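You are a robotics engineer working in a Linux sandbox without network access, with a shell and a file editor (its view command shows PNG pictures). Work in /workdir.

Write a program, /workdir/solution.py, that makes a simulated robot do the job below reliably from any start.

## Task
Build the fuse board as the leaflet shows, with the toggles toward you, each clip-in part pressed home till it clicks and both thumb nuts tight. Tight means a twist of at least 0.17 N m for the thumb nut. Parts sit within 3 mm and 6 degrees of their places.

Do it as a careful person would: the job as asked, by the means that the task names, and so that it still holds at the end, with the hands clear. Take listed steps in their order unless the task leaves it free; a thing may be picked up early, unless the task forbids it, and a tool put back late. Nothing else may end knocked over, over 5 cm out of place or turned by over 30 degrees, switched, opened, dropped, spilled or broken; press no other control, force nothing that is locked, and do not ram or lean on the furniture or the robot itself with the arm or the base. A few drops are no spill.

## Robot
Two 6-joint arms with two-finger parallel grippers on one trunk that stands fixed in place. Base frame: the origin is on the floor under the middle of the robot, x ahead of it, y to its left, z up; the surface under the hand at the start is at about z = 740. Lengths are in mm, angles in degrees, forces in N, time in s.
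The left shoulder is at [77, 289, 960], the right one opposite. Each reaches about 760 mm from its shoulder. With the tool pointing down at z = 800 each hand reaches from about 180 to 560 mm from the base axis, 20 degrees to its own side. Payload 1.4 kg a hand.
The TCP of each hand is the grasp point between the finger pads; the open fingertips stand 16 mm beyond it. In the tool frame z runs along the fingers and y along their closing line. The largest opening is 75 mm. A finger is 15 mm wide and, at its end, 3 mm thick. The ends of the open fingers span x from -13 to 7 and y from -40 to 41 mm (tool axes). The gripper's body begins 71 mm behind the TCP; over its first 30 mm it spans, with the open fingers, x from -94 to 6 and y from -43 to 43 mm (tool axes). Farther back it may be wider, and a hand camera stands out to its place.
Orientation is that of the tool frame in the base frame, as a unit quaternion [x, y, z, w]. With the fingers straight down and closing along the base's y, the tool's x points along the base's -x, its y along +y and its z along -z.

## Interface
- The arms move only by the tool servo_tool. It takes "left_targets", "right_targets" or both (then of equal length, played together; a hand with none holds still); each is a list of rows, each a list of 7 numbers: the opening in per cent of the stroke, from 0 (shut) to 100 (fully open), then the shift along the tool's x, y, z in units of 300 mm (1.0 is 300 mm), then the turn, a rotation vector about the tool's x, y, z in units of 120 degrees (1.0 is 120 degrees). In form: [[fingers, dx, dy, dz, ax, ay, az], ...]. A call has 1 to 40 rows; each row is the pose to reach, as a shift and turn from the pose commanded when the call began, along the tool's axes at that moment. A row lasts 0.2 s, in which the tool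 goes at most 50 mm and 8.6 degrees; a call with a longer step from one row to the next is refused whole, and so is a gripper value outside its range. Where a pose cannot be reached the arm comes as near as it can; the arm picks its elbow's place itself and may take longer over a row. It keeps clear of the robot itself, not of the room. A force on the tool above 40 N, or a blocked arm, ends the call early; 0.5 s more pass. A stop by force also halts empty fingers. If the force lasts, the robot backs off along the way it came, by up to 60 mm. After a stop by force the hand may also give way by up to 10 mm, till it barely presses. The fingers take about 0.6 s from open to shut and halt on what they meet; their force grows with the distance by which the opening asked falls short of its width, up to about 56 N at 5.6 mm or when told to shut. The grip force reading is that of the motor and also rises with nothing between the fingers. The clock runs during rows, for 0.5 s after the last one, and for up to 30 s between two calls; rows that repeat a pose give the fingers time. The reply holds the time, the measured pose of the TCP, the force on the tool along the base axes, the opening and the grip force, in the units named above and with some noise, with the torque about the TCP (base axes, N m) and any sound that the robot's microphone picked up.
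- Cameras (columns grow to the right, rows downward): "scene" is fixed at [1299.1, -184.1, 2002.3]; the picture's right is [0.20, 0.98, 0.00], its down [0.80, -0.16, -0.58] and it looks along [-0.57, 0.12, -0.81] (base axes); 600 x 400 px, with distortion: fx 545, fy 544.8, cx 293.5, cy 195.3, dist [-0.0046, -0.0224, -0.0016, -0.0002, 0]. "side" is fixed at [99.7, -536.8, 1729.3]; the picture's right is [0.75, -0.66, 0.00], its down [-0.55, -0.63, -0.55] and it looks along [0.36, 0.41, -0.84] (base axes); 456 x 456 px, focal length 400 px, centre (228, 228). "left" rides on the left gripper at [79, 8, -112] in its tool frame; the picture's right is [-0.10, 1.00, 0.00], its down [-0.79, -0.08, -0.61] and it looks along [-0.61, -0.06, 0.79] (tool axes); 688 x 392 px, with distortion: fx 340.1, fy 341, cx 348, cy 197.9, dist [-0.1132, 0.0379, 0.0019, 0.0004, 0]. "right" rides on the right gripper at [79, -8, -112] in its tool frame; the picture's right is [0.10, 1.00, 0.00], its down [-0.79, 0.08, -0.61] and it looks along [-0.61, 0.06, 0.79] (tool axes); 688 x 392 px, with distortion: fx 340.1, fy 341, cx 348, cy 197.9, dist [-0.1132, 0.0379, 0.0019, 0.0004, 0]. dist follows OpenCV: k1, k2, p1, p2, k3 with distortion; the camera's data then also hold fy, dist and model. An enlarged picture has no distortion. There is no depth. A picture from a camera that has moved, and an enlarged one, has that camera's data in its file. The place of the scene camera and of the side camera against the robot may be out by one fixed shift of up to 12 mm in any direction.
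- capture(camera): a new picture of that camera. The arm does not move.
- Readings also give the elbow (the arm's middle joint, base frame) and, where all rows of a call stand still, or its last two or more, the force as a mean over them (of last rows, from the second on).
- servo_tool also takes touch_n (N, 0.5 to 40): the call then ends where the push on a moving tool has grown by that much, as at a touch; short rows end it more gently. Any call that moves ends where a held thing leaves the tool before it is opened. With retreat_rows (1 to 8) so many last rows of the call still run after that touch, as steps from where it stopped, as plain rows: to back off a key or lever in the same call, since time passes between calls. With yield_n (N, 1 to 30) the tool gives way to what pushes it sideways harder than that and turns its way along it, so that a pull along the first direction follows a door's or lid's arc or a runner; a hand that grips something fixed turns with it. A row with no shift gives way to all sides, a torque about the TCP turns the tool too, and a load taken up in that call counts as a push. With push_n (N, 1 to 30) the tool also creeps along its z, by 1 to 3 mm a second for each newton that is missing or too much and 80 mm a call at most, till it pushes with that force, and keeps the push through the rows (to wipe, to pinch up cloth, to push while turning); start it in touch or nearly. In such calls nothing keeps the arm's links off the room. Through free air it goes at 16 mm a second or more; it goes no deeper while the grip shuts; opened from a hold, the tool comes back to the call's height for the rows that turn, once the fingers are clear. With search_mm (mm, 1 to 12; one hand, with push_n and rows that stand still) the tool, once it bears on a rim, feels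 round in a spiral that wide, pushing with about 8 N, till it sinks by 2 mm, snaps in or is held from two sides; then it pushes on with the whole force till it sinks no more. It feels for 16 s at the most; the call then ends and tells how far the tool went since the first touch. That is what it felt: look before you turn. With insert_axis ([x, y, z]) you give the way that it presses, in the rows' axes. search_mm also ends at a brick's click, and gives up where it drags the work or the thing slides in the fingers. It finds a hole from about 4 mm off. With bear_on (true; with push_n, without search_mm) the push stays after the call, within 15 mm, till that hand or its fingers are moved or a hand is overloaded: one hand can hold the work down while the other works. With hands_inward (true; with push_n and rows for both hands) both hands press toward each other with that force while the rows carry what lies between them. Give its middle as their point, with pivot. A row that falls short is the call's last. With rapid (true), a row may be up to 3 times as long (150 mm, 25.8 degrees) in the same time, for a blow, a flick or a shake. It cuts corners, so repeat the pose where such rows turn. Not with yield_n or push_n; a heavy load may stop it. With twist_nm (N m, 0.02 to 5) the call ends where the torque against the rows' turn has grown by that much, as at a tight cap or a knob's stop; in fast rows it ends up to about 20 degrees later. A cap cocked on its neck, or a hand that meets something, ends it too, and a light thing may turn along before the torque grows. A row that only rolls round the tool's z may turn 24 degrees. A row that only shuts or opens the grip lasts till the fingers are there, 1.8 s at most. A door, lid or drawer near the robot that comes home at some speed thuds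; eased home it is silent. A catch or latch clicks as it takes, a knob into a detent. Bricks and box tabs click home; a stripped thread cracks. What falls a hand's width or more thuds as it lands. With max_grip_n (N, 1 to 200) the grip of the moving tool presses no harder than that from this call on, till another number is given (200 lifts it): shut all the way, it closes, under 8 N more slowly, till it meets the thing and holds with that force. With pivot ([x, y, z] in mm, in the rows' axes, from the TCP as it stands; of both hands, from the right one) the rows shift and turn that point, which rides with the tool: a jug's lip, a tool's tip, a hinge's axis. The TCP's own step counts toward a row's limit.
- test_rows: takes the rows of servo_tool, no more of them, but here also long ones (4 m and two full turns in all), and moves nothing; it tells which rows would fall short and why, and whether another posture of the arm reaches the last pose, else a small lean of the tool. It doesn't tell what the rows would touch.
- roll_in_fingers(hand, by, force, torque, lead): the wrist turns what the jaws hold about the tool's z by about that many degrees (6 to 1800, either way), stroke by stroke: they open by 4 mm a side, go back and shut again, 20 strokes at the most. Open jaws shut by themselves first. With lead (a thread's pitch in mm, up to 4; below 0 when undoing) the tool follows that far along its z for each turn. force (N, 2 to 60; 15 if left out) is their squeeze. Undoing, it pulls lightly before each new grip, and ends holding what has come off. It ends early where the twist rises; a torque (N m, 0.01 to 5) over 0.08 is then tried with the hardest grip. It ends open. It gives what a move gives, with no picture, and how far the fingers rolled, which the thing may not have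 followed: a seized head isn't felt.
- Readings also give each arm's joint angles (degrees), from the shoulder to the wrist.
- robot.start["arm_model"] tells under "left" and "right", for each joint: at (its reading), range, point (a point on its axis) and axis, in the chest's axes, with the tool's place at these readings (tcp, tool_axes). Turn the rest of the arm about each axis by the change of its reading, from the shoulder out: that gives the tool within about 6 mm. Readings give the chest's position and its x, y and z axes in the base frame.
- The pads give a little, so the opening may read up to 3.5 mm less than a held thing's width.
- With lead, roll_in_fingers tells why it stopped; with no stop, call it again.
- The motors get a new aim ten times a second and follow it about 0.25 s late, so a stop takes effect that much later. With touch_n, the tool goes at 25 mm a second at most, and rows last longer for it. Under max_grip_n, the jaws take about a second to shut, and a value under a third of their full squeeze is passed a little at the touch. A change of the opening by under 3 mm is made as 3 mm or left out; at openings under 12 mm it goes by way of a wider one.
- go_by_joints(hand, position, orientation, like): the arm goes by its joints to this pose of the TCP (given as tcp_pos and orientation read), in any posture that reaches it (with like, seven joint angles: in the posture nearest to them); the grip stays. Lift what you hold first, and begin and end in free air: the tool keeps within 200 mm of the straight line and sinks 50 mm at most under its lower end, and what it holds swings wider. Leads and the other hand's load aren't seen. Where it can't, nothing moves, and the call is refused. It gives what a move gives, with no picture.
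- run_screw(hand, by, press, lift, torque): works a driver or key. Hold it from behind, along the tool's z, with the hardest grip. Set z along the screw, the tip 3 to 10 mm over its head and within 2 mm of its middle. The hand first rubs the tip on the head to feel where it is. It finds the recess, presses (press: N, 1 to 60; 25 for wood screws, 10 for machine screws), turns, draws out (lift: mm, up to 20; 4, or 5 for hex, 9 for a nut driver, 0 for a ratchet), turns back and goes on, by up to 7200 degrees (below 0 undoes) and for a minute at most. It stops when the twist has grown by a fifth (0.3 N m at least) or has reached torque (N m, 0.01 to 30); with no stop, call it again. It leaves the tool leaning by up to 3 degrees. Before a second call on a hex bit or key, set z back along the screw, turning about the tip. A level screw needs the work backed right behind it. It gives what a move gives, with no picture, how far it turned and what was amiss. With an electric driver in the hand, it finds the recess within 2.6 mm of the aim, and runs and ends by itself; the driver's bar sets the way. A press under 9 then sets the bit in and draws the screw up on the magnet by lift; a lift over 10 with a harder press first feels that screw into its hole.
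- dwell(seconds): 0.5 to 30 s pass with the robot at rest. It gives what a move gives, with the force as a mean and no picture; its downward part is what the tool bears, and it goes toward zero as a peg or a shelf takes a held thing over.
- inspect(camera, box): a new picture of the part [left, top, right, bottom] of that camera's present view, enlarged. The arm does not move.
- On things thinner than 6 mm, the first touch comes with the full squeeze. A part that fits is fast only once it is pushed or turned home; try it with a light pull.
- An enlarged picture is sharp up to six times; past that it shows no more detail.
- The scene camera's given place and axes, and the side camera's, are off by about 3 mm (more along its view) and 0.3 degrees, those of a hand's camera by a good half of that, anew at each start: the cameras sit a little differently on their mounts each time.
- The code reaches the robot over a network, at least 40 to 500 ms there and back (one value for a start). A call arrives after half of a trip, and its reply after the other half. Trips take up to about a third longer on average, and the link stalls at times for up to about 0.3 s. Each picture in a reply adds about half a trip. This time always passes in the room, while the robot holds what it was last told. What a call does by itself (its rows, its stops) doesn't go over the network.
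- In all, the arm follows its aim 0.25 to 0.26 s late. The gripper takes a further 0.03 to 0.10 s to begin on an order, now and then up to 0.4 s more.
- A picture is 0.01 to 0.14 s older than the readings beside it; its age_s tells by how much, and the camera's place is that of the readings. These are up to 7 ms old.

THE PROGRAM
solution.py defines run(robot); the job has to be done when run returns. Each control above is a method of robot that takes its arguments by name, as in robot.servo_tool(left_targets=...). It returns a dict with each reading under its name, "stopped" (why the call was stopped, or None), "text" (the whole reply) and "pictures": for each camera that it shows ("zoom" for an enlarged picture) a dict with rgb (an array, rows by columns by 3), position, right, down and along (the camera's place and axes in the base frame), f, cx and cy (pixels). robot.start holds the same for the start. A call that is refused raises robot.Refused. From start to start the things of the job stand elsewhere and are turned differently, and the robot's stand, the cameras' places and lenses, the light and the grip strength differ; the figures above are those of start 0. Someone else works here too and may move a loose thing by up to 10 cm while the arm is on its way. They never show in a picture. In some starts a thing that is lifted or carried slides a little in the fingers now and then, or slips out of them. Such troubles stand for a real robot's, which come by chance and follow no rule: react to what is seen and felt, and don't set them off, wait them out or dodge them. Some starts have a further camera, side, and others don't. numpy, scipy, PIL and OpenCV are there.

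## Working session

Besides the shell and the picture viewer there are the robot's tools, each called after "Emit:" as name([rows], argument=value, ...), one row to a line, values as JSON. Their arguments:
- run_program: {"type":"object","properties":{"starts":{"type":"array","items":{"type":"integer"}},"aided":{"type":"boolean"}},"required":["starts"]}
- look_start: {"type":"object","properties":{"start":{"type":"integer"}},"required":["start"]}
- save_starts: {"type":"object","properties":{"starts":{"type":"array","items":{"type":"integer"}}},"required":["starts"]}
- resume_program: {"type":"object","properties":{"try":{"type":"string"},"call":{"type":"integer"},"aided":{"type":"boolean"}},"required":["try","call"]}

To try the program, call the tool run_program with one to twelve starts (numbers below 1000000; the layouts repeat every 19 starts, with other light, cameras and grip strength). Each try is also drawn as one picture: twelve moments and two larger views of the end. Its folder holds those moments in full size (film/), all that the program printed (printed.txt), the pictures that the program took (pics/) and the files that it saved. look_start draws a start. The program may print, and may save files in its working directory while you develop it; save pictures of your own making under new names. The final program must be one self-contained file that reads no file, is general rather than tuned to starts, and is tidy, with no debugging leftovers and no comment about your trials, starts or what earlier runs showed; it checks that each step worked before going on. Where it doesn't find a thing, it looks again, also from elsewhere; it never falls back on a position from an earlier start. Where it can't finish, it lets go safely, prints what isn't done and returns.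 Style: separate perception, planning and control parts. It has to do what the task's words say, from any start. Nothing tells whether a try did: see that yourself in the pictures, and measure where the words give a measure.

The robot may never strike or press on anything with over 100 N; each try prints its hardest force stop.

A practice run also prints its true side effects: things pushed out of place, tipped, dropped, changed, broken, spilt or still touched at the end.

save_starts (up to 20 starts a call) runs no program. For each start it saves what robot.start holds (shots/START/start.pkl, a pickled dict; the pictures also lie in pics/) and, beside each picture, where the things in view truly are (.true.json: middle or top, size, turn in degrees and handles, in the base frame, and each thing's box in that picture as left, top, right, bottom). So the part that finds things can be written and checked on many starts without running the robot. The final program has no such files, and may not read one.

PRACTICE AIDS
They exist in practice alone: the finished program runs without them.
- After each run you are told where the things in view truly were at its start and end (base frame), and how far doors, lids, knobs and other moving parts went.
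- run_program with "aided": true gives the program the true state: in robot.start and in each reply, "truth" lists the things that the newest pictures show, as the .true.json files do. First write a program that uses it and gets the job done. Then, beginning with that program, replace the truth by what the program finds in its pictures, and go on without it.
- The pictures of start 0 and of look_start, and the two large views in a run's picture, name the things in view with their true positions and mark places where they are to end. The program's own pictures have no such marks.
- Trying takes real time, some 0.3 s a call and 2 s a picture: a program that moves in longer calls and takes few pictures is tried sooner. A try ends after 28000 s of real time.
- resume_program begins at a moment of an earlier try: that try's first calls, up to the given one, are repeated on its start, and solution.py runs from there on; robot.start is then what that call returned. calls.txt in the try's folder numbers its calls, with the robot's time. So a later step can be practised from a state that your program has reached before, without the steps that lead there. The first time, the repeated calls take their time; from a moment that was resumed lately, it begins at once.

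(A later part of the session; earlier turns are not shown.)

```bash
cd /workdir; cat src/80_job.py; cat dev/off.py dev/chain.py dev/sum.sh dev/at.sh dev/tr.py
```

```text
# ======================================================================================
# The scene: what is known about the things on the table, and how it is kept true
# ======================================================================================

# Bearing from the shoulder, distance from it, height, yaw and lean of a hand that looks over its half of the table.
LOOKOUTS = ((25, 250, 1040, 0, 8), (-5, 260, 1080, 0, 14), (-35, 280, 1080, 0, 14),
            (-10, 330, 960, 70, -10), (10, 330, 960, -70, -10), (-20, 400, 1030, 30, 14), (22, 400, 1010, 0, 16))
GOOD_FIT, HELD_FIT = .38, .3
HOLD_SPREAD = np.array([1, .5, 1, 1.2, 2.5, 1.2])


@dataclass(eq=False)
class Part:
    kind: Kind
    frame: np.ndarray
    seated: bool = False
    fast: bool = True           # false of a nut that is on its stud but not yet tight

    @property
    def middle(self):
        return apply(self.frame, self.kind.shape.middle)

    @property
    def corners(self):
        return apply(self.frame, self.kind.hull.corners)


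class Scene:
    def __init__(self, robot):
        self.calibration = Calibration(pose(rot_z(-90), (500, 0, TABLE)))
        self.arms = [Arm(robot, name, self.calibration) for name in SIDES]
        for arm, other in zip(self.arms, self.arms[::-1]):
            arm.keep_out = boxed(other.model.body(other.home, STROKE), 30)
        self.cameras = Cameras(robot, self.arms)
        self.leaflet = self.board @ shift(0, 170, 0)
        self.parts, self.calibrated = [], False

    @property
    def board(self):
        return self.calibration.board

    @property
    def area(self):
        """The part of the bench round the board where things can lie."""
        return self.board[:2, 3:] + [[-300, 400], [-600, 600]]

    @property
    def holder(self):
        return next((arm for arm in self.arms if arm.held), None)

    def other(self, arm):
        return self.arms[arm is self.arms[0]]

    def placed(self, without):
        for arm in self.arms:
            if arm.held:
                arm.held.frame = arm.tool @ inverse(arm.hold)
        return [part for part in self.parts if part not in without]

    def loose(self, kind=None):
        return [part for part in self.parts if not part.seated and kind in (None, part.kind)]

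    def obstacles(self, *without):
        return ([(BOARD_HULL, self.board), (LEAFLET.hull, self.leaflet), (TRUNK, np.eye(4))]
                + [(part.kind.hull, part.frame) for part in self.placed(without)])

    def scenery(self, *without):
        return [(BOARD, self.board), (LEAFLET.shape, self.leaflet)] + [(part.kind.shape, part.frame) for part in self.placed(without)]

    def route(self, arm, posture, opening=None):
        load = arm.held and apply(inverse(arm.hold), arm.held.kind.skin)
        *links, hand = self.other(arm).body()
        obstacles = self.obstacles(arm.held) + boxed(links, 15) + [hand]
        arm.model.base = arm.model.usual_base
        arm.follow(plan_route(arm, arm.joints, posture, max(arm.width, opening or 0), obstacles, load), opening=opening)

    def park(self, arm):
        if np.abs(arm.joints - arm.home).max() > 8:
            self.route(arm, arm.home)

    def travel(self, arm, posture, opening=None):
        """Go to a posture, once the other arm is out of the way if its hand is empty."""
        if not self.other(arm).held:
            self.park(self.other(arm))
        self.route(arm, posture, opening)

    def sight_board(self, arm, view, doubt):
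        """Fit the board in a hand's picture and let that improve the calibration."""
        first = not self.calibration.sightings
        guesses = [shift(x, y, 0) @ self.board for x in (-40, 0, 40) for y in range(-160, 161, 40)] if first else [self.board]
        spread = doubt * np.array([9, 9, 9, 2.5, 2.5, 2.5])
        fit = max((fit_pose([view], BOARD, guess, spread, pivot=view.frame) for guess in guesses), key=lambda fit: fit.score * min(fit.points, 300))
        fit = fit_pose([view], BOARD, fit.frame, (3, 3, 3, 1, 1, 1), pivot=fit.frame, count=600)
        if fit.score < .4 or fit.points < 150:
            return False
        if first:
            self.calibration.restart(pose(self.board[:3, :3], (*fit.frame[:2, 3], TABLE)))
        self.calibration.add(arm.side, arm.motors, arm.slack, view.frame, fit)
        self.leaflet = self.board @ shift(0, 170, 0)
        return True

    def calibrate(self):
        """Find the board, and learn from it where the arms and all the cameras truly are."""
        for arm in self.arms:
            arm.anchor()
        for arm in self.arms:
            eyes, seen = [], 0
            while seen < 6 and len(eyes) < 12:
                target = self.board[:3, 3] + 20 * Z
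                self.travel(arm, plan_viewpoint(arm, target, max(220, 340 - 30 * seen), self.obstacles(), eyes))
                view = self.cameras.take(arm.name)
                eyes.append(view.frame[:3, 3])
                seen += self.sight_board(arm, view, max(.25, 1 / (1 + seen)))
            if seen < 3:
                raise Trouble(f'the {arm.name} camera does not find the board')
        stops, corners = self.lookouts(), apply(self.board, BOARD.corners)
        for name in list(self.cameras.fixed):
            self.travel(*stops[self.clearest(name, corners, stops)])
            view = self.cameras.take(name, corners)
            fit = fit_pose([view], BOARD, self.board, (8, 8, 8, .3, .3, .3), pivot=view.frame)
            if fit.score > GOOD_FIT:
                self.cameras.corrections[name] = self.board @ inverse(fit.frame)
            else:
                self.cameras.fixed.remove(name)
        self.calibrated = True

    def lookouts(self):
        """Arms, each with a posture in which it looks over the table or rests."""
        stops = []
        for arm in self.arms:
            for bearing, distance, height, yaw, lean in LOOKOUTS:
                place = (60, 300 * arm.side, height) + rot_z(bearing * arm.side) @ X * distance
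                posture = arm.model.solve(pose(pointing_down((bearing + yaw) * arm.side, lean), place))
                if arm.model.margins(posture).min() > 1:
                    stops.append((arm, posture))
        return stops

    def clearest(self, name, points, stops):
        """The index of the stop at which the arms hide the fewest of some points from a fixed camera."""
        wide = self.cameras.wide[name]
        bodies = [arm.model.body(posture, STROKE) + self.other(arm).model.body(self.other(arm).home, STROKE) for arm, posture in stops]
        return np.argmin([np.isfinite(wide.trace(body, wide.project(points))[0]).sum() for body in bodies])

    def overview(self):
        """Pictures of the whole table from both hands, and of each tile of it from the fixed cameras."""
        stops, views = self.lookouts(), []
        tile = np.array(list(itertools.product(np.linspace(-170, 170, 7), np.linspace(-230, 230, 9), (0, 70))))
        tiles = [(name, self.board[:3, 3] + (x, y, 0) + tile) for name in self.cameras.fixed for x in (-115, 175) for y in (-400, 0, 400)]
        moments = [self.clearest(name, points, stops) for name, points in tiles]
        for index, (arm, posture) in enumerate(stops):
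            self.travel(arm, posture)
            views.append(self.cameras.take(arm.name))
            views += [self.cameras.take(name, points, 6) for (name, points), moment in zip(tiles, moments) if moment == index]
        return views

    def look_round(self, spot, earlier=(), lean=0):
        """Three pictures of whatever lies at a spot, from sides that differ from each other and from those of earlier ones."""
        arm, views = self.arms[int(spot[1] < 0)], []
        fixed = [(BOARD_HULL, self.board)] + [(part.kind.hull, part.frame) for part in self.parts if part.seated]
        target = np.r_[spot[:2], Relief(fixed, spot[:2, None] + [-9, 9], 3).at(spot) + 15]
        for _ in range(3):
            eyes = [view.frame[:3, 3] for view in (*earlier, *views)]
            self.travel(arm, plan_viewpoint(arm, target, 270 - 2 * lean, self.obstacles(), eyes, lean))
            views.append(self.cameras.take(arm.name))
        return views

    def take_stock(self):
        """Look over the whole table for the parts that are not yet fitted, and more closely wherever something is in doubt."""
        views, seated = self.overview(), [part for part in self.parts if part.seated]
        known = [(BOARD_HULL, self.board), (TRUNK, np.eye(4))] + [(part.kind.hull, part.frame) for part in seated]
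        self.cameras.rebalance(views, known)
        self.leaflet = find_leaflet(Survey(views, known).best_views(LEAFLET.shape, self.board @ shift(0, 225, 0), 5), self.board)
        wanted, looked_at = [kind for kind, _ in ASSEMBLY], []
        for part in seated:
            wanted.remove(part.kind)
        for last in (False, False, True):
            survey = Survey(views, known + [(LEAFLET.hull, self.leaflet)])
            found = survey.find_all(wanted, self.area)
            self.parts = seated + [Part(kind, frame) for kind, frame, _ in found]
            spots = [frame[:3, 3] for _, frame, score in found if score < SURE_MATCH] + survey.strange_spots(self.area)[:2 * (len(wanted) - len(found))]
            count = len(views)
            for spot in spots * (not last):
                if all(norm((spot - other)[:2]) > 110 for other in looked_at):
                    looked_at.append(spot)
                    views += self.look_round(spot)
            if len(views) == count:
                break
        for kind, _, _ in found:
            wanted.remove(kind)
        for kind in wanted:
            self.hunt(Part(kind, None), views, self.area)

    def hunt(self, part, views, area, seen_closely=None):
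        """Look for a missing part in some pictures, and again from near the best match unless that is sure. Returns whether it is found."""
        score, frame = Hunt(part.kind, views, self.scenery(), area).find()
        if score > LEAST_FIND / 2:
            spot = apply(frame, part.kind.shape.middle)
            if score < SURE_FIND or seen_closely is None or norm((spot - seen_closely)[:2]) > 100:
                score, frame = Hunt(part.kind, views + self.look_round(spot, views), self.scenery(), area).find()
        if score > LEAST_FIND:
            part.frame = frame
            self.parts.append(part)
            if part.kind is NUT:
                self.examine(part)
        return score > LEAST_FIND

    def examine(self, nut):
        """See which way up a nut is, which only shows from low down, and whether it is on a stud."""
        views, middle = self.look_round(nut.middle, lean=36), shift(NUT.shape.middle)
        fits = [fit_pose(views, NUT.shape, guess, (2, 2, .5, .3, .3, 2), self.scenery(nut))
                for guess in (nut.frame, nut.frame @ middle @ pose(rot_x(180)) @ inverse(middle))]
        nut.frame = max(fits, key=lambda fit: fit.score).frame
        for seat in (self.board @ shift(*place, HOOD_TOP) for place in STUDS):
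            x, y, z = apply(inverse(seat), nut.frame[:3, 3])
            if np.hypot(x, y) < 4 and z < THREAD_LENGTH + 2.5 and nut.frame[2, 2] > .95:
                nut.frame, nut.seated, nut.fast = seat, True, False

    def search(self, part):
        """Find a part anew: round its last place, or else anywhere on the table."""
        spot = np.r_[part.middle[:2], TABLE + 15]
        self.parts = [other for other in self.parts if other is not part]
        views = self.look_round(spot) + [self.cameras.take(name, cube_round(spot, 280), 6) for name in self.cameras.fixed]
        near = np.clip(spot[:2, None] + [-330, 330], *self.area.T[..., None])
        if not self.hunt(part, views, near, spot) and not self.hunt(part, self.overview(), self.area):
            raise Stuck(f'the {part.kind.name} is nowhere to be seen')

    def match(self, view, part, frame, spread, pivot=None):
        """Fit a part to a picture; the score tells how well both edges and colour agree."""
        others = self.scenery(part)
        fit = fit_pose([view], part.kind.shape, frame, spread, others, pivot)
        fit.score *= min(1, fit.points / 40) * min(1, .4 + key_share(view, part.kind, fit.frame, others))
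        return fit

    def relocate(self, part, view):
        """Bring a loose part's pose up to date from a close picture, if that shows its place. Returns whether it is about where it was."""
        kind, middle, guesses = part.kind, shift(part.middle), [part.frame]
        if not kind.round:
            guesses += [middle @ pose(rot_z(180)) @ inverse(middle) @ part.frame, part.frame @ pose(rot_z(180))]
        guesses = [guess for index, guess in enumerate(guesses) if all(distance_between(kind, guess, other) > 1 for other in guesses[:index])]
        for doubt in (4, 12):
            spread = (doubt, doubt, 1.5, .4, .4, .01 if kind.round and abs(part.frame[2, 2]) > .98 else 2 + doubt)
            fits = [self.match(view, part, guess, spread) for guess in guesses]
            if fits[0].points < 20:
                return True
            guess, best = max(zip(guesses, fits), key=lambda pair: pair[1].score + .1 * (pair[1] is fits[0]))
            if best.score > GOOD_FIT:
                near, far = (weigh_fits(kind.shape, guess, middle, np.diag(np.square((leeway, leeway, 1, .2, .2, 20))), [(view, best)],
                                        110 / kind.shape.radius) for leeway in (3, 20))
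                stayed = distance_between(kind, near, part.frame) < 9
                part.frame = near if stayed else far
                return stayed
        raise Lost(part, 'is not where it was')

    def refit_held(self, arm, views):
        """Measure how a part sits in the fingers. A picture only tells where it is across the line of sight."""
        part, pads = arm.held, arm.tool @ shift(0, 0, 8)
        frame = arm.tool @ inverse(arm.hold)
        slide = unit(pads[2, :3] * (1, 0, 1))
        for doubt, needed in ((1, HELD_FIT), (3, GOOD_FIT)):
            spread = HOLD_SPREAD * (doubt, 1, doubt, 1, .25 if part.kind.round else doubt, 1)
            fits = [self.match(view, part, frame, spread * (2.5, 2, 2.5, 1, 1.5, 1), pads) for view in views]
            if max(fit.score for fit in fits[:None if part.kind.large else 1]) > needed:
                break
        else:
            raise Trouble(f'the {part.kind.name} does not sit in the fingers as it should')
        good = [(view, fit) for view, fit in zip(views, fits) if fit.score > HELD_FIT]
        part.frame = weigh_fits(part.kind.shape, frame, pads, doubt_matrix(spread, 1.5 * doubt * slide), good,
                                150 / part.kind.shape.radius if len(views) > 1 else 20)
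        arm.hold = inverse(part.frame) @ arm.tool

    def register(self, arm):
        """Set an arm's model right for the place at hand by its picture of the board. Returns the picture."""
        view = self.cameras.take(arm.name)
        built = Shape(BOARD.solids + [solid.moved(inverse(self.board) @ part.frame) for part in self.parts
                                      if part.seated for solid in part.kind.shape.solids])
        loose = [(part.kind.shape, part.frame) for part in self.placed(()) if not part.seated]
        fit = fit_pose([view], built, self.board, (1.2, 1.2, 1.2, .25, .25, .25), loose, view.frame, 1200)
        if fit.score > .3:
            arm.model.base = self.board @ inverse(fit.frame) @ arm.model.base
            arm.sighted(view, False)
        return view
exec(open('/workdir/dev/tools.py').read())
import base64,zlib
_cwd=os.getcwd();os.makedirs('/tmp/off',exist_ok=True);os.chdir('/tmp/off');exec(open('/workdir/dev/hooks.py').read());os.chdir(_cwd)
def ck(path):
    return restore(None,base64.b85encode(zlib.compress(open(path,'rb').read())),0)
exec(open('/workdir/dev/off.py').read())
import time
def lean(T): return np.degrees(np.arccos(-T[2,2]))*np.sign(-T[2,0])
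cases=[(k,u) for k in (NUT,GROMMET,END_STOP,BLACK_BREAKER,RED_SWITCH,BLUE_BAR,COVER) for u in k.ups if u[2]<.9]
if len(sys.argv)<2: print([(i,k.name,np.round(u,1).tolist()) for i,(k,u) in enumerate(cases)])
cks={}
for l in open('runs/057_start190/dbg.txt'):
    if l.startswith('CHECK'): c=l.split()[1]
    if l.startswith('STEP'): cks[int(l.split()[1])]=c
for seed in eval(sys.argv[1]) if len(sys.argv)>1 else ():
    kind,up=cases[seed%100];rnd=np.random.default_rng(seed);i=[i for i,(k,s) in enumerate(ASSEMBLY) if k is kind][-1];seat=ASSEMBLY[i][1]
    scene=ck('runs/057_start190/ck%s.pkl'%cks[i]);P=Planner(scene);scene.parts=[p for p in scene.parts if p.seated or p.kind is not kind]
    while True:
        xy=rnd.uniform((250,-450),(620,450));F=pose(rot_z(rnd.uniform(0,360)),(*xy,TABLE))@kind.resting(upending(up))
        if gaps(apply(F,kind.skin),scene.obstacles(),30).min()>12: break
    part=Part(kind,F);scene.parts.append(part);out=[];t=time.time()
    for k in range(5):
        m,p=P.toward_seat(kind,seat)
        if not m: out.append('NONE!!');break
        out.append('%s%s %s %.0f t%.0f %.0f/%.0f'%('' if p is part else '(other)',m.arm.name[0],m.action[:4],m.cost,np.degrees(np.arccos(m.goal[2,2])),lean(m.start@m.grip.tools),lean(m.goal@m.grip.tools)))
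        if m.action=='seat': break
        for a in scene.arms: a.held=None
        if m.action=='hand over':
            a=scene.other(m.arm);a.held,a.hold,a.width=p,m.second_grip.tools,m.second_grip.widths-1;a.motors=a.model.solve(m.goal@a.hold)
        p.frame=p.kind.settled(m.goal) if m.action=='set down' else m.goal
    else: out.append('LOOP!!')
    print(seed,kind.name[:9],np.round(up,1).tolist(),xy.round().astype(int).tolist(),' | '.join(out),'%.0fs'%(time.time()-t),flush=True)
#!/bin/bash
# sum.sh RUN : per start, only the troubles with the move before each
for d in /workdir/runs/$1_*; do echo "== $(basename $d) $(grep -h '^END' $d/dbg.txt) side=$(ls $d/pics | grep -c side)"; python3 - $d/dbg.txt ${2:-14} <<'P'
import sys,re
out=[];move=ck=None;L=open(sys.argv[1]).read().split('\n')
for i,l in enumerate(L):
    if l.startswith('CHECK'): ck=l.split()[1]
    if l.startswith('MOVE'): move=re.sub(r' grip.*goal',' ->',l)[5:].rsplit(' ',1)[0];move=re.sub(r' +',' ',move)
    if l.startswith('TROUBLE'):
        t=l[8:].split(" ['");out.append('  ck%s %s | %s @%s'%(ck,move,t[0][:90],'>'.join(re.findall(r"\w+",t[-1])[1:4])))
    if l.startswith('FAILED'): out.append('  FAILED ck%s '%ck+[x for x in L[i:] if x and not x.startswith('END')][-1][-150:])
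n=int(sys.argv[2]);print('\n'.join(out if len(out)<=n else out[:n-3]+['  ... %d more'%(len(out)-n)]+out[-3:]))
P
done
#!/bin/bash
# at.sh RUN_start PATTERN [before] [after] [max] : log round a trouble, with picture numbers
grep -h -B${3:-6} -A${4:-1} -m${5:-9} "$2" /workdir/runs/$1/dbg.txt | grep -v "anchor\|settle\|CHECK" | sed "s/ \['step.*//;s/  */ /g" | cut -c1-${W:-170}
# tr.py RUN:ck[:count] ... -> /tmp/m.jpg : the last overlay pictures before each checkpoint (a trouble's checkpoint is written after its recovery)
import sys,os,glob,cv2,numpy as np
ims=[]
for a in sys.argv[2:]:
    r,ck,*n=a.split(':');d=glob.glob(f'/workdir/runs/*{r}')[-1];nxt=min([k for k in (int(f.split('/ck')[-1][:-4]) for f in glob.glob(d+'/ck*.pkl')) if k>int(ck)],default=0);t=os.path.getmtime(f'{d}/ck{nxt}.pkl') if nxt else 1e12
    fs=[f for f in sorted(glob.glob(d+'/v*.jpg'),key=lambda f:int(f.split('/v')[-1][:-4])) if os.path.getmtime(f)<=t]
    for k in (map(int,n[0].split(',')) if n else [1]):
        im=cv2.imread(fs[-k]);cv2.putText(im,r+' '+fs[-k][-7:-4],(3,22),0,.8,(0,255,255),2);ims.append(im)
c=int(sys.argv[1]);w=min(740,1560//c);h=w*430//740;ims=[cv2.resize(i,(w,h),interpolation=cv2.INTER_AREA) for i in ims]
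while len(ims)%c: ims.append(ims[0]*0)
cv2.imwrite('/tmp/m.jpg',np.vstack([np.hstack(ims[i:i+c]) for i in range(0,len(ims),c)]))
```

```bash
cd /workdir; cat src/70_control.py src/75_eyes.py; cat dev/hooks.py dev/full.py dev/tail.py dev/exp12.py dev/build.sh
```

```text
# ======================================================================================
# Control: one arm
# ======================================================================================

ROW_TIME = .2
AIM_LIMITS = JOINT_LIMITS + [.3, -.3] - np.outer(np.arange(6) == 2, (6, 0))
FAST, STEADY, SLOW = 200, 90, 25        # mm per second
MOST_LEAD = 122                         # a command farther than this from the tool makes the robot stop as blocked


class Friction:
    """How far each joint's aim must lead for it to move: a band whose middle and half width are learnt."""

    def __init__(self):
        self.band = np.array([[0, .3], [-.3, .31], [-.2, .39], [0, 1.2], [0, 1], [0, .78]])
        self.doubt = np.tile(np.eye(2) * .04, (6, 1, 1))
        self.widening = np.zeros(6)

    def bear(self, torques):
        """The shoulder's and the elbow's bands widen with their loads."""
        self.widening[1:3] = .125 * np.abs(torques[1:3])

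    def lead(self, ways):
        return self.band[:, 0] + ways * (self.band[:, 1] + self.widening)

    def drift(self, middle, width=0):
        self.doubt[:, 0, 0] += np.square(middle)
        self.doubt[:, 1, 1] += np.square(width)

    def learn(self, joint, way, lead, noise):
        row = np.array([1, way])
        gain = self.doubt[joint] @ row / (row @ self.doubt[joint] @ row + noise ** 2)
        self.band[joint] += gain * np.clip(lead - self.lead(way)[joint], -1.5, 1.5)
        self.doubt[joint] -= np.outer(gain, row @ self.doubt[joint])


class Arm:
    """An arm with soft, sticky joints. 'Joints' are true angles, 'motors' their readings, 'aim' their command."""

    def __init__(self, robot, name, calibration):
        self.robot, self.name, self.side, self.calibration = robot, name, SIDES[name], calibration
        self.friction = Friction()
        self.motors, self.slack, self.clicks = None, np.zeros(6), 0
        self.read(robot.start)
        self.aim, self.aim_known = self.motors.copy(), False
        self.opening, self.squeeze, self.push = STROKE, 200, np.zeros(6)
        self.home = solve_joints(self.side, pose(pointing_down(28 * self.side), (280, 420 * self.side, 985)))
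        self.keep_out, self.failures = [], []                       # the other arm's room, and tool poses at which moves have failed
        self.held, self.hold, self.held_width = None, None, 0       # a part, the tool's pose in its frame, and the opening
        self.mishaps = 0                                            # since the part was gripped

    def read(self, reply):
        motors = np.array(reply[f'{self.name}_joint angles'], float)[[0, 1, 3, 4, 5, 6]]
        frames = arm_frames(self.side, motors)
        slopes = np.radians(levers(self.side, frames, frames[6, :3, 3]))
        motors += slopes @ np.linalg.solve(slopes.T @ slopes + 9 * np.eye(3), reply[f'{self.name}_tcp_pos'] - frames[6, :3, 3])
        if self.motors is not None:
            self.slack = np.clip(self.slack + (motors - self.motors) / np.maximum(GEAR_PLAY, .1), -1, 1)
        self.motors, self.reply, self.width = motors, reply, reply[f'{self.name}_width']
        self.clicks += 'snap' in reply.get('text', '')

    @property
    def model(self):
        return self.calibration.models[self.side]

    @property
    def joints(self):
        return self.model.joints(self.motors, self.slack)

    @property
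    def tool(self):
        return self.model.tool(self.joints)

    @property
    def camera(self):
        return self.tool @ self.model.mount

    @property
    def torque(self):
        """How hard the tool is kept from turning clockwise about the vertical, in N m."""
        return self.reply[f'{self.name}_wrist_torque'][2]

    def body(self):
        return self.model.body(self.joints, self.width)

    def burden(self, joints):
        """The change of aim that bears the held part's weight."""
        if not self.held:
            return np.zeros(6)
        middle = apply(self.model.tool(joints) @ inverse(self.hold), self.held.kind.shape.middle)
        return self.lean(self.held.kind.weight * Z, middle, joints)

    def posture(self, tool):
        joints = self.model.solve(tool)
        if self.model.margins(joints).min() <= 0:
            raise Trouble(f'the {self.name} hand cannot reach a pose')
        return joints

    def sighted(self, view, fresh=True):
        """Give a picture of the hand's camera its true pose. A fresh picture's own readings are the newest."""
        if fresh:
            self.motors = solve_joints(self.side, view.frame @ inverse(CAMERA_MOUNTS[self.side]))
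        view.frame = self.camera
        view.blockers[:1] = [(hand_in_view(round(self.width + (2 if self.held else 0))), self.tool)]

    def anchor(self):
        """Take the strain out of the arm and make its command known again, by naming the pose where it stands."""
        tool, self.push = tool_pose(self.side, self.motors), np.zeros(6)
        try:
            self.read(self.robot.go_by_joints(hand=self.name, position=tool[:3, 3].tolist(),
                                              orientation=Rotation.from_matrix(tool[:3, :3]).as_quat().tolist(),
                                              like=np.insert(self.motors, 2, 0).tolist()))
        except self.robot.Refused:
            return
        self.aim, self.aim_known = solve_joints(self.side, tool), True

    def send(self, aims, openings=None, **options):
        """Play a list of aims as rows."""
        openings = np.broadcast_to(self.opening if openings is None else openings, len(aims))
        rows, last = [], self.aim
        for aim, opening in zip(np.clip(aims, *AIM_LIMITS.T), openings):
            step = untwist(inverse(tool_pose(self.side, last)) @ tool_pose(self.side, aim))
            count = int(max(norm(step[:3]) / 46, norm(step[3:]) / 8)) + 1
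            rows += [(between, opening) for between in np.linspace(last, aim, count + 1)[1:]]
            last = aim
        while rows:
            tools = inverse(tool_pose(self.side, self.aim)) @ tool_pose(self.side, [aim for aim, _ in rows[:40]])
            steps = untwist(tools)
            count = np.argmax(np.r_[norm(steps[:, 3:]) > 115, True] | np.r_[norm(steps[:, :3]) > 290, True])
            batch, rows = rows[:count], rows[count:]
            targets = np.c_[[opening / STROKE * 100 for _, opening in batch], steps[:count, :3] / 300, steps[:count, 3:] / 120]
            try:
                self.read(self.robot.servo_tool(**{f'{self.name}_targets': targets.tolist()}, **options))
            except self.robot.Refused as refusal:
                self.aim_known = False
                raise Trouble(str(refusal)) from None
            self.aim, self.opening = batch[-1]
            if self.reply['stopped'] or 'out of reach' in self.reply['text']:
                self.aim, self.aim_known, self.push = self.motors.copy(), False, np.zeros(6)
                if self.held and 'left the tool' in self.reply['text']:
                    raise self.loss()
                raise Trouble(self.reply['stopped'] or f'the {self.name} arm fell short')

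    def loss(self):
        """Give up the held part as lost."""
        part, self.held = self.held, None
        part.frame = self.tool @ inverse(self.hold)
        return Lost(part, 'has slipped from the fingers')

    def aims_along(self, path, speed):
        """Aims that carry the joints through some postures, and the way that each joint goes last."""
        path = np.vstack([self.joints, *path])
        self.friction.bear(weight_torques(self.side, path[-1]))
        dense = np.vstack([path[:1]] + [np.linspace(a, b, int(np.abs(b - a).max() / 3) + 2)[1:] for a, b in zip(path, path[1:])])
        tools = tool_pose(self.side, dense)
        steps = untwist(inverse(tools[:-1]) @ tools[1:])
        lengths = np.r_[0, np.cumsum(np.max([norm(steps[:, :3]), 5.5 * norm(steps[:, 3:]), 5 * np.abs(np.diff(dense, axis=0)).max(1)], 0))]
        count = int(lengths[-1] / speed / ROW_TIME) + 1
        pace = np.r_[.6, np.ones(count), (.6, .3, .12) if speed > SLOW else ()]
        marks = np.cumsum(pace) / pace.sum() * lengths[-1]
        goals = np.transpose([np.interp(marks, lengths, column) for column in dense.T])
        aims, ways, farthest, run = [], np.zeros(6), path[0].copy(), np.zeros(6)
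        resting = np.clip(self.aim - self.push - self.motors - self.burden(path[0]), self.friction.lead(-.7), self.friction.lead(.7))
        for goal in goals:
            moves = ((goal - farthest) * ways > 0) | (np.abs(goal - farthest) > .1)
            turned = np.where(moves, np.sign(goal - farthest), ways)
            run = np.where(turned == ways, run, 0) + np.abs(goal - farthest) * moves
            ways, farthest = turned, np.where(moves, goal, farthest)
            lead = self.friction.lead(ways) + self.burden(goal) - self.model.excess(goal, ways)
            still = self.motors + self.burden(goal) + resting
            if not aims:
                aims.append(np.where(ways != 0, path[0] + lead, still))
            aims.append(np.where(ways != 0, farthest + lead, still))
        return aims + aims[-1:], ways * (run > .5)

    def follow(self, path, speed=FAST, opening=None, free=True, push=None, **options):
        """Go through some postures, with a push if given; in free air, learn from where the joints come to rest."""
        before, push = self.motors, np.zeros(6) if push is None else push
        aims, ways = self.aims_along(path, speed)
        pushes, self.push = np.linspace(self.push, push, len(aims) - 1), push
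        self.send(aims + pushes[np.r_[:len(pushes), -1]], opening, **options)
        travel = min(np.abs(self.motors - before).max(), 40)
        self.friction.drift(.04 + .004 * travel, .02 + .002 * travel)
        self.slack = np.where(ways != 0, ways, self.slack)
        leads = self.aim - self.motors - self.burden(self.joints)
        for joint in np.nonzero(ways * free)[0]:
            self.friction.learn(joint, ways[joint], leads[joint], .06 if speed <= SLOW else .15)

    def line(self, tool, start=None):
        """Postures along the straight way to a tool pose."""
        start = self.tool if start is None else start
        step = untwist(inverse(start) @ tool)
        count = int(max(norm(step[:3]) / 20, norm(step[3:]) / 8)) + 1
        return [self.posture(start @ twist(step * share)) for share in np.arange(1, count + 1) / count]

    def move(self, tool, speed=STEADY, **options):
        self.follow(self.line(tool), speed, **options)

    def settle(self, tool, run_up, tolerance=.6, tries=4, point=(0, 0, 0)):
        """Come to rest at a pose exactly. Joints at rest jump when they start, so each try takes a run-up."""
        goal = self.posture(tool)
        back = np.nan_to_num(self.model.solve(shift(run_up) @ tool) - goal)
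        back = np.where(back < 0, -1, 1) * np.maximum(np.abs(back), .8)
        for _ in range(tries):
            miss = untwist(shift(-np.array(point)) @ inverse(tool) @ self.tool @ shift(point))
            if norm(miss[:3]) < tolerance and norm(miss[3:]) < tolerance:
                break
            self.follow([goal + back], STEADY, free=False)
            self.follow([goal], SLOW)

    def grip(self, opening, squeeze=None):
        """Move the fingers alone."""
        options = {} if squeeze in (None, self.squeeze) else {'max_grip_n': squeeze}
        self.squeeze = squeeze or self.squeeze
        self.send([self.aim] * 4, opening, **options)

    def lean(self, force, point, joints=None):
        """The change of aim that makes the tool push with a force at a point."""
        frames = self.model.frames(self.joints if joints is None else joints)
        return np.degrees(levers(self.side, frames, point) @ force / JOINT_STIFFNESS)

    def press(self, point, aside):
        """Press down at a point ever harder till something clicks, and ease off again."""
        start, clicks = self.motors, self.clicks
        try:
            for force in (8, 13, 17, 21, 25, 29, 33):
                push = self.lean(aside - force * Z, point)
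                aim = start + push + self.friction.lead(np.clip(push, -1, 1))
                if self.clicks > clicks or norm((tool_pose(self.side, aim) - tool_pose(self.side, start))[:3, 3]) > MOST_LEAD:
                    break
                self.send(np.linspace(self.aim, aim, 4)[[1, 2, 3, 3]])
            for force in (22, 26, 30):
                if self.clicks == clicks and force > self.reply[f'{self.name}_ft_force'][2] - 2:
                    self.send([self.aim] * 12, push_n=force)
        except Lost:
            raise
        except Trouble:
            pass
        self.anchor()


# ======================================================================================
# Control: the cameras
# ======================================================================================

TABLE_SPOTS = np.array([(x, y, TABLE) for x in np.linspace(240, 700, 20) for y in np.linspace(-480, 480, 41)])


class Cameras:
    """Takes pictures and gives each its true pose, its colour balance and what of the robot hides its sight."""

    def __init__(self, robot, arms):
        self.robot, self.arms = robot, {arm.name: arm for arm in arms}
        self.wide = {name: View(picture) for name, picture in robot.start['pictures'].items()}
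        self.fixed = [name for name in self.wide if name not in self.arms]
        self.corrections = {name: np.eye(4) for name in self.fixed}
        self.balances = {name: wood_balance(view.colours(TABLE_SPOTS)) for name, view in self.wide.items()}

    def take(self, name, points=None, closest=4):
        """A picture, enlarged round some points if they are given."""
        wide, arm = self.wide[name], self.arms.get(name)
        if arm:
            wide.frame = arm.camera
        box = None if points is None else wide.box_round(points, closest)
        if box is None or box[2] - box[0] > .85 * wide.size[0]:
            view = View(self.robot.capture(camera=name)['pictures'][name])
        else:
            view = View(self.robot.inspect(camera=name, box=box)['pictures']['zoom'])
        view.camera, view.balance = name, self.balances[name]
        if arm:
            arm.sighted(view)
        else:
            view.frame = self.corrections[name] @ view.frame
        view.blockers += [thing for other in self.arms.values() if other is not arm for thing in other.body()]
        return view

    def rebalance(self, views, known):
        """Set each camera's colour balance by the table top in its pictures."""
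        for name in {view.camera for view in views}:
            own = [view for view in views if view.camera == name]
            colours = np.vstack([view.colours(TABLE_SPOTS[Swatch(view, known).at(TABLE_SPOTS) != UNSEEN]) for view in own])
            self.balances[name][:] = wood_balance(colours)
        View.gradients.cache_clear()


# ---------------- development hooks ----------------
import pickle,time,sys,traceback,re
np.set_printoptions(precision=1,suppress=True,linewidth=220)
_DBG=open('dbg.txt','w',buffering=1)
def dbg(*a): print(*a,file=_DBG)
LOG=[];STATE={'n':0,'calls':0,'truth':{}}
def dump(view):
    return dict(png=cv2.imencode('.png',view.raw)[1],f=view.f,centre=view.centre,valid=cv2.imencode('.png',view.valid)[1],frame=view.frame,balance=view.balance.copy(),size=view.size,margin=view.margin,
                blockers=[([(s.paint,s.corners) for s in sh.solids],fr) for sh,fr in view.blockers],name=view.camera)
def overlay(view,things,tag,others=()):
    im=np.clip(view.raw[...,::-1]*view.balance[::-1]*115,0,255).astype('u1')
    for (shape,frame),col in zip(things,[(0,0,255),(0,255,0),(255,0,255)]*9):
        try: o=Outline(view,shape,frame,others)
        except Exception: continue
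        for p in o.pixels: cv2.circle(im,tuple(np.round(p*16).astype(int)),10,col,-1,cv2.LINE_AA,4)
    STATE['n']+=1;cv2.putText(im,tag,(4,im.shape[0]-6),0,.5,(0,255,255),1);cv2.imwrite('v%03d.jpg'%STATE['n'],im);return 'v%03d'%STATE['n']
def wrap(cls,name,after=None,before=None):
    old=getattr(cls,name) if not isinstance(cls,dict) else cls[name]
    def new(*a,**k):
        pre=before(*a,**k) if before else None
        r=old(*a,**k)
        if after: after(r,pre,*a,**k)
        return r
    if isinstance(cls,dict): cls[name]=new
    else: setattr(cls,name,new)
def save(): pickle.dump(LOG,open('log.pkl','wb'))
class Counting:
    def __init__(s,robot): s.robot=robot;s.start=robot.start;s.Refused=robot.Refused
    def __getattr__(s,n):
        f=getattr(s.robot,n)
        def g(**k):
            STATE['calls']+=1;r=f(**k)
            extra=[l for l in r.get('text','').split('\n') if not re.match(r'(time_s|stops so far|left_|right_|chest|left joints allow|right joints allow)',l) and l.strip()]
            if n not in('capture','inspect') and extra: dbg('      said[%d]'%STATE['calls'],' | '.join(extra)[:300])
            if r.get('truth'): STATE['last']=[t for t in r['truth'] if isinstance(t,dict)]
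            return r
        return g
KN={k.name:k for k,_ in ASSEMBLY}
def checkpoint(scene):
    st=dict(cal=(scene.calibration.first_board,scene.calibration.values,scene.calibration.sightings),leaflet=scene.leaflet,corr=scene.cameras.corrections,bal=scene.cameras.balances,
            wide={n:dump(v) for n,v in scene.cameras.wide.items()},parts=[(p.kind.name,{k:v for k,v in vars(p).items() if k!='kind'}) for p in scene.parts],
            arms=[({k:v for k,v in vars(a).items() if k not in('robot','calibration','friction','held','reply','keep_out')},vars(a.friction),a.held and scene.parts.index(a.held)) for a in scene.arms])
    pickle.dump(st,open('ck%d.pkl'%STATE['calls'],'wb'));dbg('CHECKPOINT',STATE['calls'],'t',max(a.reply['time_s'] for a in scene.arms))
def undump(d):
    v=View.__new__(View);v.raw=cv2.imdecode(d['png'],1);v.valid=cv2.imdecode(d['valid'],0);v.slopes={}
    for k in ('f','centre','frame','balance','size','margin'): setattr(v,k,d[k])
    v.camera=v.name=d['name'];v.blockers=[(Shape([Solid(p,*np.split(c,2)) for p,c in sh]),fr) for sh,fr in d['blockers']];return v
def restore(robot,blob,calls):
    import base64,zlib
    st=pickle.loads(zlib.decompress(base64.b85decode(blob)));scene=Scene.__new__(Scene);C=scene.calibration=Calibration(st['cal'][0]);C.values,C.sightings=st['cal'][1:];C.refit()
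    scene.leaflet=st['leaflet'];scene.parts=[Part(KN[n],**d) for n,d in st['parts']];scene.arms=[]
    for d,fr,h in st['arms']:
        a=Arm.__new__(Arm);a.push=np.zeros(6);a.failures=[];a.mishaps=0;vars(a).update(d);a.robot=robot;a.calibration=C;a.friction=Friction();a.clicks=0;'widening' in fr and vars(a.friction).update(fr);a.held=None if h is None else scene.parts[h];a.reply={'time_s':0};scene.arms.append(a)
    for a,o in zip(scene.arms,scene.arms[::-1]): a.keep_out=boxed(o.model.body(o.home,STROKE),30)
    c=scene.cameras=Cameras.__new__(Cameras);c.robot=robot;c.arms={a.name:a for a in scene.arms};c.wide={n:undump(d) for n,d in st['wide'].items()};c.fixed=[n for n in c.wide if n not in c.arms];c.corrections=st['corr'];c.balances=st['bal']
    STATE['calls']=calls;return scene
def r2(a): return np.round(a,2).tolist()
VERB=1
def _fol(r,pre,self,path,speed=FAST,*a,**k):
    if VERB>1: dbg('      follow',self.name[0],speed,'miss',r2(self.joints-path[-1]),self.tool[:3,3]-self.model.tool(path[-1])[:3,3])
wrap(Arm,'follow',_fol)
wrap(Arm,'settle',lambda r,pre,self,tool,*a,**k: dbg('    settle',(STATE['calls']-pre)//2,untwist(inverse(tool)@self.tool)),lambda *a,**k:STATE['calls'])
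wrap(Arm,'grip',lambda r,pre,self,*a,**k: a[0]!=39 and dbg('    grip',self.name,a,self.width,self.reply[self.name+'_gripper_force']))
wrap(Handler,'reach',lambda r,pre,arm,hover,goal,*a: dbg('    reach',untwist(inverse(goal)@arm.tool),'q',arm.joints.round()));Handler.reach=staticmethod(Handler.reach)
def _m(r,pre,self,view,part,frame,spread,pivot=None):
    P=pivot if pivot is not None else shift(part.middle)
    v=overlay(view,[(part.kind.shape,r.frame)],part.kind.name,self.scenery(part))
    dbg('      match',view.camera,'%.2f n%d'%(r.score,r.points),untwist(inverse(P)@r.frame@inverse(frame)@P),v)
wrap(Scene,'match',_m)
def true_middle(part):
    c=[t for t in STATE.get('last',[]) if part.kind.name.split()[-1] in t['name'] and part.kind.name.split()[0] in t['name']]
    if c:
        t=min(c,key=lambda t:norm(t['centre']-part.middle));return 'TRUE-est %s tilt %s yaw %s'%(t['centre']-part.middle,t.get('tilt'),t.get('yaw'))
wrap(Scene,'refit_held',lambda r,pre,self,arm,views: dbg('    refit',untwist(inverse(arm.hold)@pre),true_middle(arm.held)),lambda self,arm,views:arm.hold)
wrap(Scene,'register',lambda r,pre,self,arm: dbg('    register',untwist(inverse(arm.tool)@arm.model.base@inverse(pre)@arm.tool),overlay(r,[(BOARD,self.board)],'board',self.scenery()[1:])),lambda self,arm:arm.model.base)
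wrap(Scene,'overview',lambda r,pre,self: STATE.__setitem__('views',r))
def _ts(r,pre,self,*a,**k):
    pickle.dump([('survey',dump(v)) for v in STATE['views']]+[('board',self.board,self.calibration.values)],open('survey%d.pkl'%STATE['calls'],'wb'))
    dbg('stock',[(p.kind.name[:2]+p.kind.name.split()[-1][:2],*p.middle[:2].round().astype(int).tolist()) for p in self.parts if not p.seated])
wrap(Scene,'take_stock',_ts)
FR=open('fric.txt','w',buffering=1)
def _fl(self,path,speed=FAST,opening=None,free=True,push=None,**k): return self.aims_along(path,speed)[1]*free
wrap(Arm,'follow',lambda r,pre,self,path,speed=FAST,*a,**k: pre.any() and print(self.side,speed,[k for k,_ in ASSEMBLY].index(self.held.kind) if self.held else -1,*r2(self.joints),*pre,*r2(self.aim-self.motors),*r2(self.joints-path[-1]),*r2(self.burden(self.joints)/(self.held.kind.weight if self.held else 1)),file=FR),_fl)
def _pl(self,m,p):
    pre=STATE.get('cpu',0);STATE['cpu']=time.process_time()
    if m: dbg('MOVE',p.kind.name,m.arm.name,m.action,'%.1f'%m.cost,'at',p.middle[:2].round(),'grip',m.grip.tools[:3,3],m.grip.tools[:3,2],m.grip.tools[:3,0],m.grip.widths,'goal',m.goal[:3,3],'%.0fs'%(time.process_time()-pre))
wrap(Job,'carry_out',None,_pl)
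wrap(Scene,'search',lambda r,pre,self,part: dbg('    search',part.kind.name,pre.round(),'->',part.middle.round(),part.frame[2,:3].round(1),true_middle(part)),lambda self,part:part.middle)
wrap(Job,'recover',lambda r,pre,self,t: checkpoint(self.scene),lambda self,t: dbg('TROUBLE',t,[(f.name,f.lineno) for f in traceback.extract_tb(t.__traceback__)][1:] if VERB>1 else [f.name for f in traceback.extract_tb(t.__traceback__) if f.name!='new'][1:]))
wrap(Job,'install',None,lambda self,kind,seat:(checkpoint(self.scene),dbg('STEP',[i for i,(k,s) in enumerate(ASSEMBLY) if s is seat][0],kind.name)))
def off(arm):
    A=STATE['seat'];return untwist(inverse(pose(A[0],A[1][:3,3]))@arm.tool@inverse(arm.hold)@inverse(A[1])@pose(A[0],A[1][:3,3]))
def _en(self,arm,seat): STATE['seat']=(self.scene.board[:3,:3],self.scene.board@seat);checkpoint(self.scene)
wrap(Handler,'enter',lambda r,pre,self,arm,seat: STATE.pop('seat') and None,_en)
wrap(Arm,'move',lambda r,pre,self,*a,**k: 'seat' in STATE and self.held and dbg('    at',off(self),self.reply[self.name+'_ft_force'],self.joints.round() if not 'push' in k else ''))
wrap(Handler,'look_at_held',lambda r,pre,self,arm,*a: 'seat' in STATE and dbg('    measured',off(arm)))
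wrap(Arm,'anchor',None,lambda self: dbg('    anchor',self.reply.get(self.name+'_ft_force'),'clicks',self.clicks))
def _sn(self,arm,seat): STATE['seat']=(self.scene.board[:3,:3],self.scene.board@seat);checkpoint(self.scene)
wrap(Handler,'start_nut',lambda r,pre,self,arm,stroke: STATE.pop('seat') and None,_sn)
wrap(Handler,'tighten',lambda r,pre,self,arm,tools: dbg('    tighten',r))
wrap(Handler,'take_again',lambda r,pre,arm,tools,tol: dbg('    again',len(tools)*5,*pre,arm.tool[:3,3]-tools[0][:3,3]),lambda arm,tools,tol: (arm.torque,arm.width,arm.reply[arm.name+'_ft_force']));Handler.take_again=staticmethod(Handler.take_again)
def _so(r,pre,self,part,move):
    arm=move.arm;seat=inverse(self.scene.board)@move.goal
    v=self.cameras.take(arm.name);fit=fit_pose([v],NUT.shape,self.scene.board@seat,(.5,.5,3,.1,.1,.1),self.scene.scenery(pre));dbg('    nut seen',(inverse(self.scene.board@seat)@fit.frame)[:3,3],fit.score,overlay(v,[(NUT.shape,fit.frame)],'n'))
wrap(Handler,'screw_down',_so,lambda self,part,move:part)
wrap(Scene,'examine',lambda r,pre,self,nut: dbg('    examine',pre.round(1),'->',nut.frame[2,:3].round(1),nut.middle,nut.seated),lambda self,nut:nut.frame[2,:3].copy())
wrap(Hunt,'find',lambda r,pre,self: dbg('    hunt',self.kind.name,'%.2f'%r[0],r[1] is not None and (apply(r[1],self.kind.shape.middle),r[1][2,:3])))
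_whole=run
def run(robot): _whole(Counting(robot))
_run=run
def run(robot):
    try: _run(robot)
    except Exception: dbg('FAILED',traceback.format_exc()[-500:])
    import resource;dbg('END rss',resource.getrusage(0).ru_maxrss//1024,'cpu %.0f'%time.process_time())
def run(robot):
    robot=Counting(robot)
    if 'BLOB' in globals(): scene=restore(robot,BLOB,CALLS)
    else: scene=Scene(robot);scene.calibrate();scene.take_stock();checkpoint(scene)
    job=Job(scene)
    if -1 in STEPS: job.fetch_early()
    for i,(kind,seat) in enumerate(ASSEMBLY):
        if i in STEPS: job.install(kind,seat)
    checkpoint(scene)
    for arm in scene.arms: scene.park(arm)
#!/bin/bash
# build.sh [extra files]: solution.py = src/*.py + extras
cd /workdir; cat src/*.py "$@" > solution.py; python3 -m py_compile solution.py && wc -l solution.py
```

```bash
cd /workdir; dev/sum.sh 060_start104 40 2>/dev/null | head -5; grep -n "^MOVE\|^STEP\|^TROUBLE\|^CHECK" runs/060_start104/dbg.txt | sed -n '/STEP 16/,$p' | cut -c1-200 | head -30; sed -n 1,329p src/20_models.py | grep -n "NUT\b\|STUDS\|THREAD" 
```

```text
== 060_start104_*  side=0
946:STEP 16 thumb nut
947:MOVE thumb nut left seat 3.4 at [414. 522.] grip [-1.   0.  21.3] [ 0.  0. -1.] [-1.  0. -0.] 24 goal [470.3 162.4 806.8] 8s
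955:CHECKPOINT 1247 t 2511.2
977:MOVE thumb nut left screw down 4.1 at [470. 162.] grip [ 1.  0. 19.] [ 0.  0. -1.] [1. 0. 0.] 24 goal [470.3 162.4 806.8] 7s
1040:CHECKPOINT 1383 t 2882.2
1041:STEP 17 thumb nut
1042:MOVE thumb nut left seat 11.4 at [445. 587.] grip [ 7.1  0.  22.7] [-0.7  0.  -0.7] [ 0.7  0.  -0.7] 24 goal [598.1 -61.7 807.1] 5s
1050:CHECKPOINT 1395 t 2907.9
1051:TROUBLE the thumb nut cannot be turned with this grip ['step', 'attempt', 'carry_out', 'start_nut', 'plan_stroke']
1052:CHECKPOINT 1395 t 2907.9
1053:MOVE thumb nut left seat 13.7 at [446. 586.] grip [ 5.4 -0.1 23.3] [-0.7 -0.  -0.7] [ 0.7 -0.  -0.7] 24.8 goal [598.1 -61.7 807.1] 2s
1054:CHECKPOINT 1395 t 2907.9
1055:TROUBLE the thumb nut cannot be turned with this grip ['step', 'attempt', 'carry_out', 'start_nut', 'plan_stroke']
1056:CHECKPOINT 1395 t 2907.9
1057:MOVE thumb nut left set down 1.9 at [446. 586.] grip [ 5.4 -0.1 23.3] [-0.7 -0.  -0.7] [ 0.7 -0.  -0.7] 24.8 goal [519.4 529.8 740.1] 0s
1065:MOVE thumb nut left seat 18.6 at [522. 531.] grip [-7.1  0.  22.7] [ 0.7  0.  -0.7] [-0.7  0.  -0.7] 24 goal [598.1 -61.7 807.1] 3s
1075:CHECKPOINT 1422 t 2963.0
1076:TROUBLE the thumb nut cannot be turned with this grip ['step', 'attempt', 'carry_out', 'start_nut', 'plan_stroke']
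1077:CHECKPOINT 1422 t 2963.0
1078:MOVE thumb nut left set down 22.3 at [522. 531.] grip [-4.4  0.1 22.8] [ 0.7  0.  -0.7] [-0.7  0.  -0.7] 24.8 goal [519.4 529.8 740.1] 2s
1088:MOVE thumb nut left seat 20.9 at [520. 529.] grip [-7.1  0.  22.7] [ 0.7  0.  -0.7] [-0.7  0.  -0.7] 24 goal [598.1 -61.7 807.1] 3s
1098:CHECKPOINT 1441 t 2998.6
1099:TROUBLE the thumb nut cannot be turned with this grip ['step', 'attempt', 'carry_out', 'start_nut', 'plan_stroke']
1100:CHECKPOINT 1441 t 2998.6
1101:MOVE thumb nut left seat 23.1 at [521. 530.] grip [-6.3  0.1 23.5] [ 0.7 -0.  -0.7] [-0.7 -0.  -0.7] 24.8 goal [598.1 -61.7 807.1] 2s
1102:CHECKPOINT 1441 t 2998.6
1103:TROUBLE the thumb nut cannot be turned with this grip ['step', 'attempt', 'carry_out', 'start_nut', 'plan_stroke']
1104:CHECKPOINT 1441 t 2998.6
1105:MOVE thumb nut left set down 1.9 at [521. 530.] grip [-6.3  0.1 23.5] [ 0.7 -0.  -0.7] [-0.7 -0.  -0.7] 24.8 goal [519.4 529.8 740.1] 0s
1113:MOVE thumb nut left seat 30.2 at [523. 531.] grip [-7.1  0.  22.7] [ 0.7  0.  -0.7] [-0.7  0.  -0.7] 24 goal [598.1 -61.7 807.1] 3s
141:STUDS = ((-112, -64), (112, 64))
145:THREAD_LENGTH, THREAD_PITCH, TIGHT = 6.5, 1, .17         # mm, mm and N m
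155:    for place in STUDS:
169:                   + [disc(WHITE, *place, 8.7, (PLATE, STUD_TOP), 8) for place in STUDS])
296:    solids = walls(WHITE, 0, 0, 135, 95, 2.5, (0, 50)) + handles + [disc(DARK, *place, 3.8, (50, 50.1), 14) for place in STUDS]
320:END_STOP, GROMMET, NUT, HOOD, COVER = end_stop(), grommet(), thumb_nut(), hood(), clear_cover()
328:            + [(HOOD, shift(0, 0, PLATE))] + [(NUT, shift(*place, HOOD_TOP)) for place in STUDS]
```

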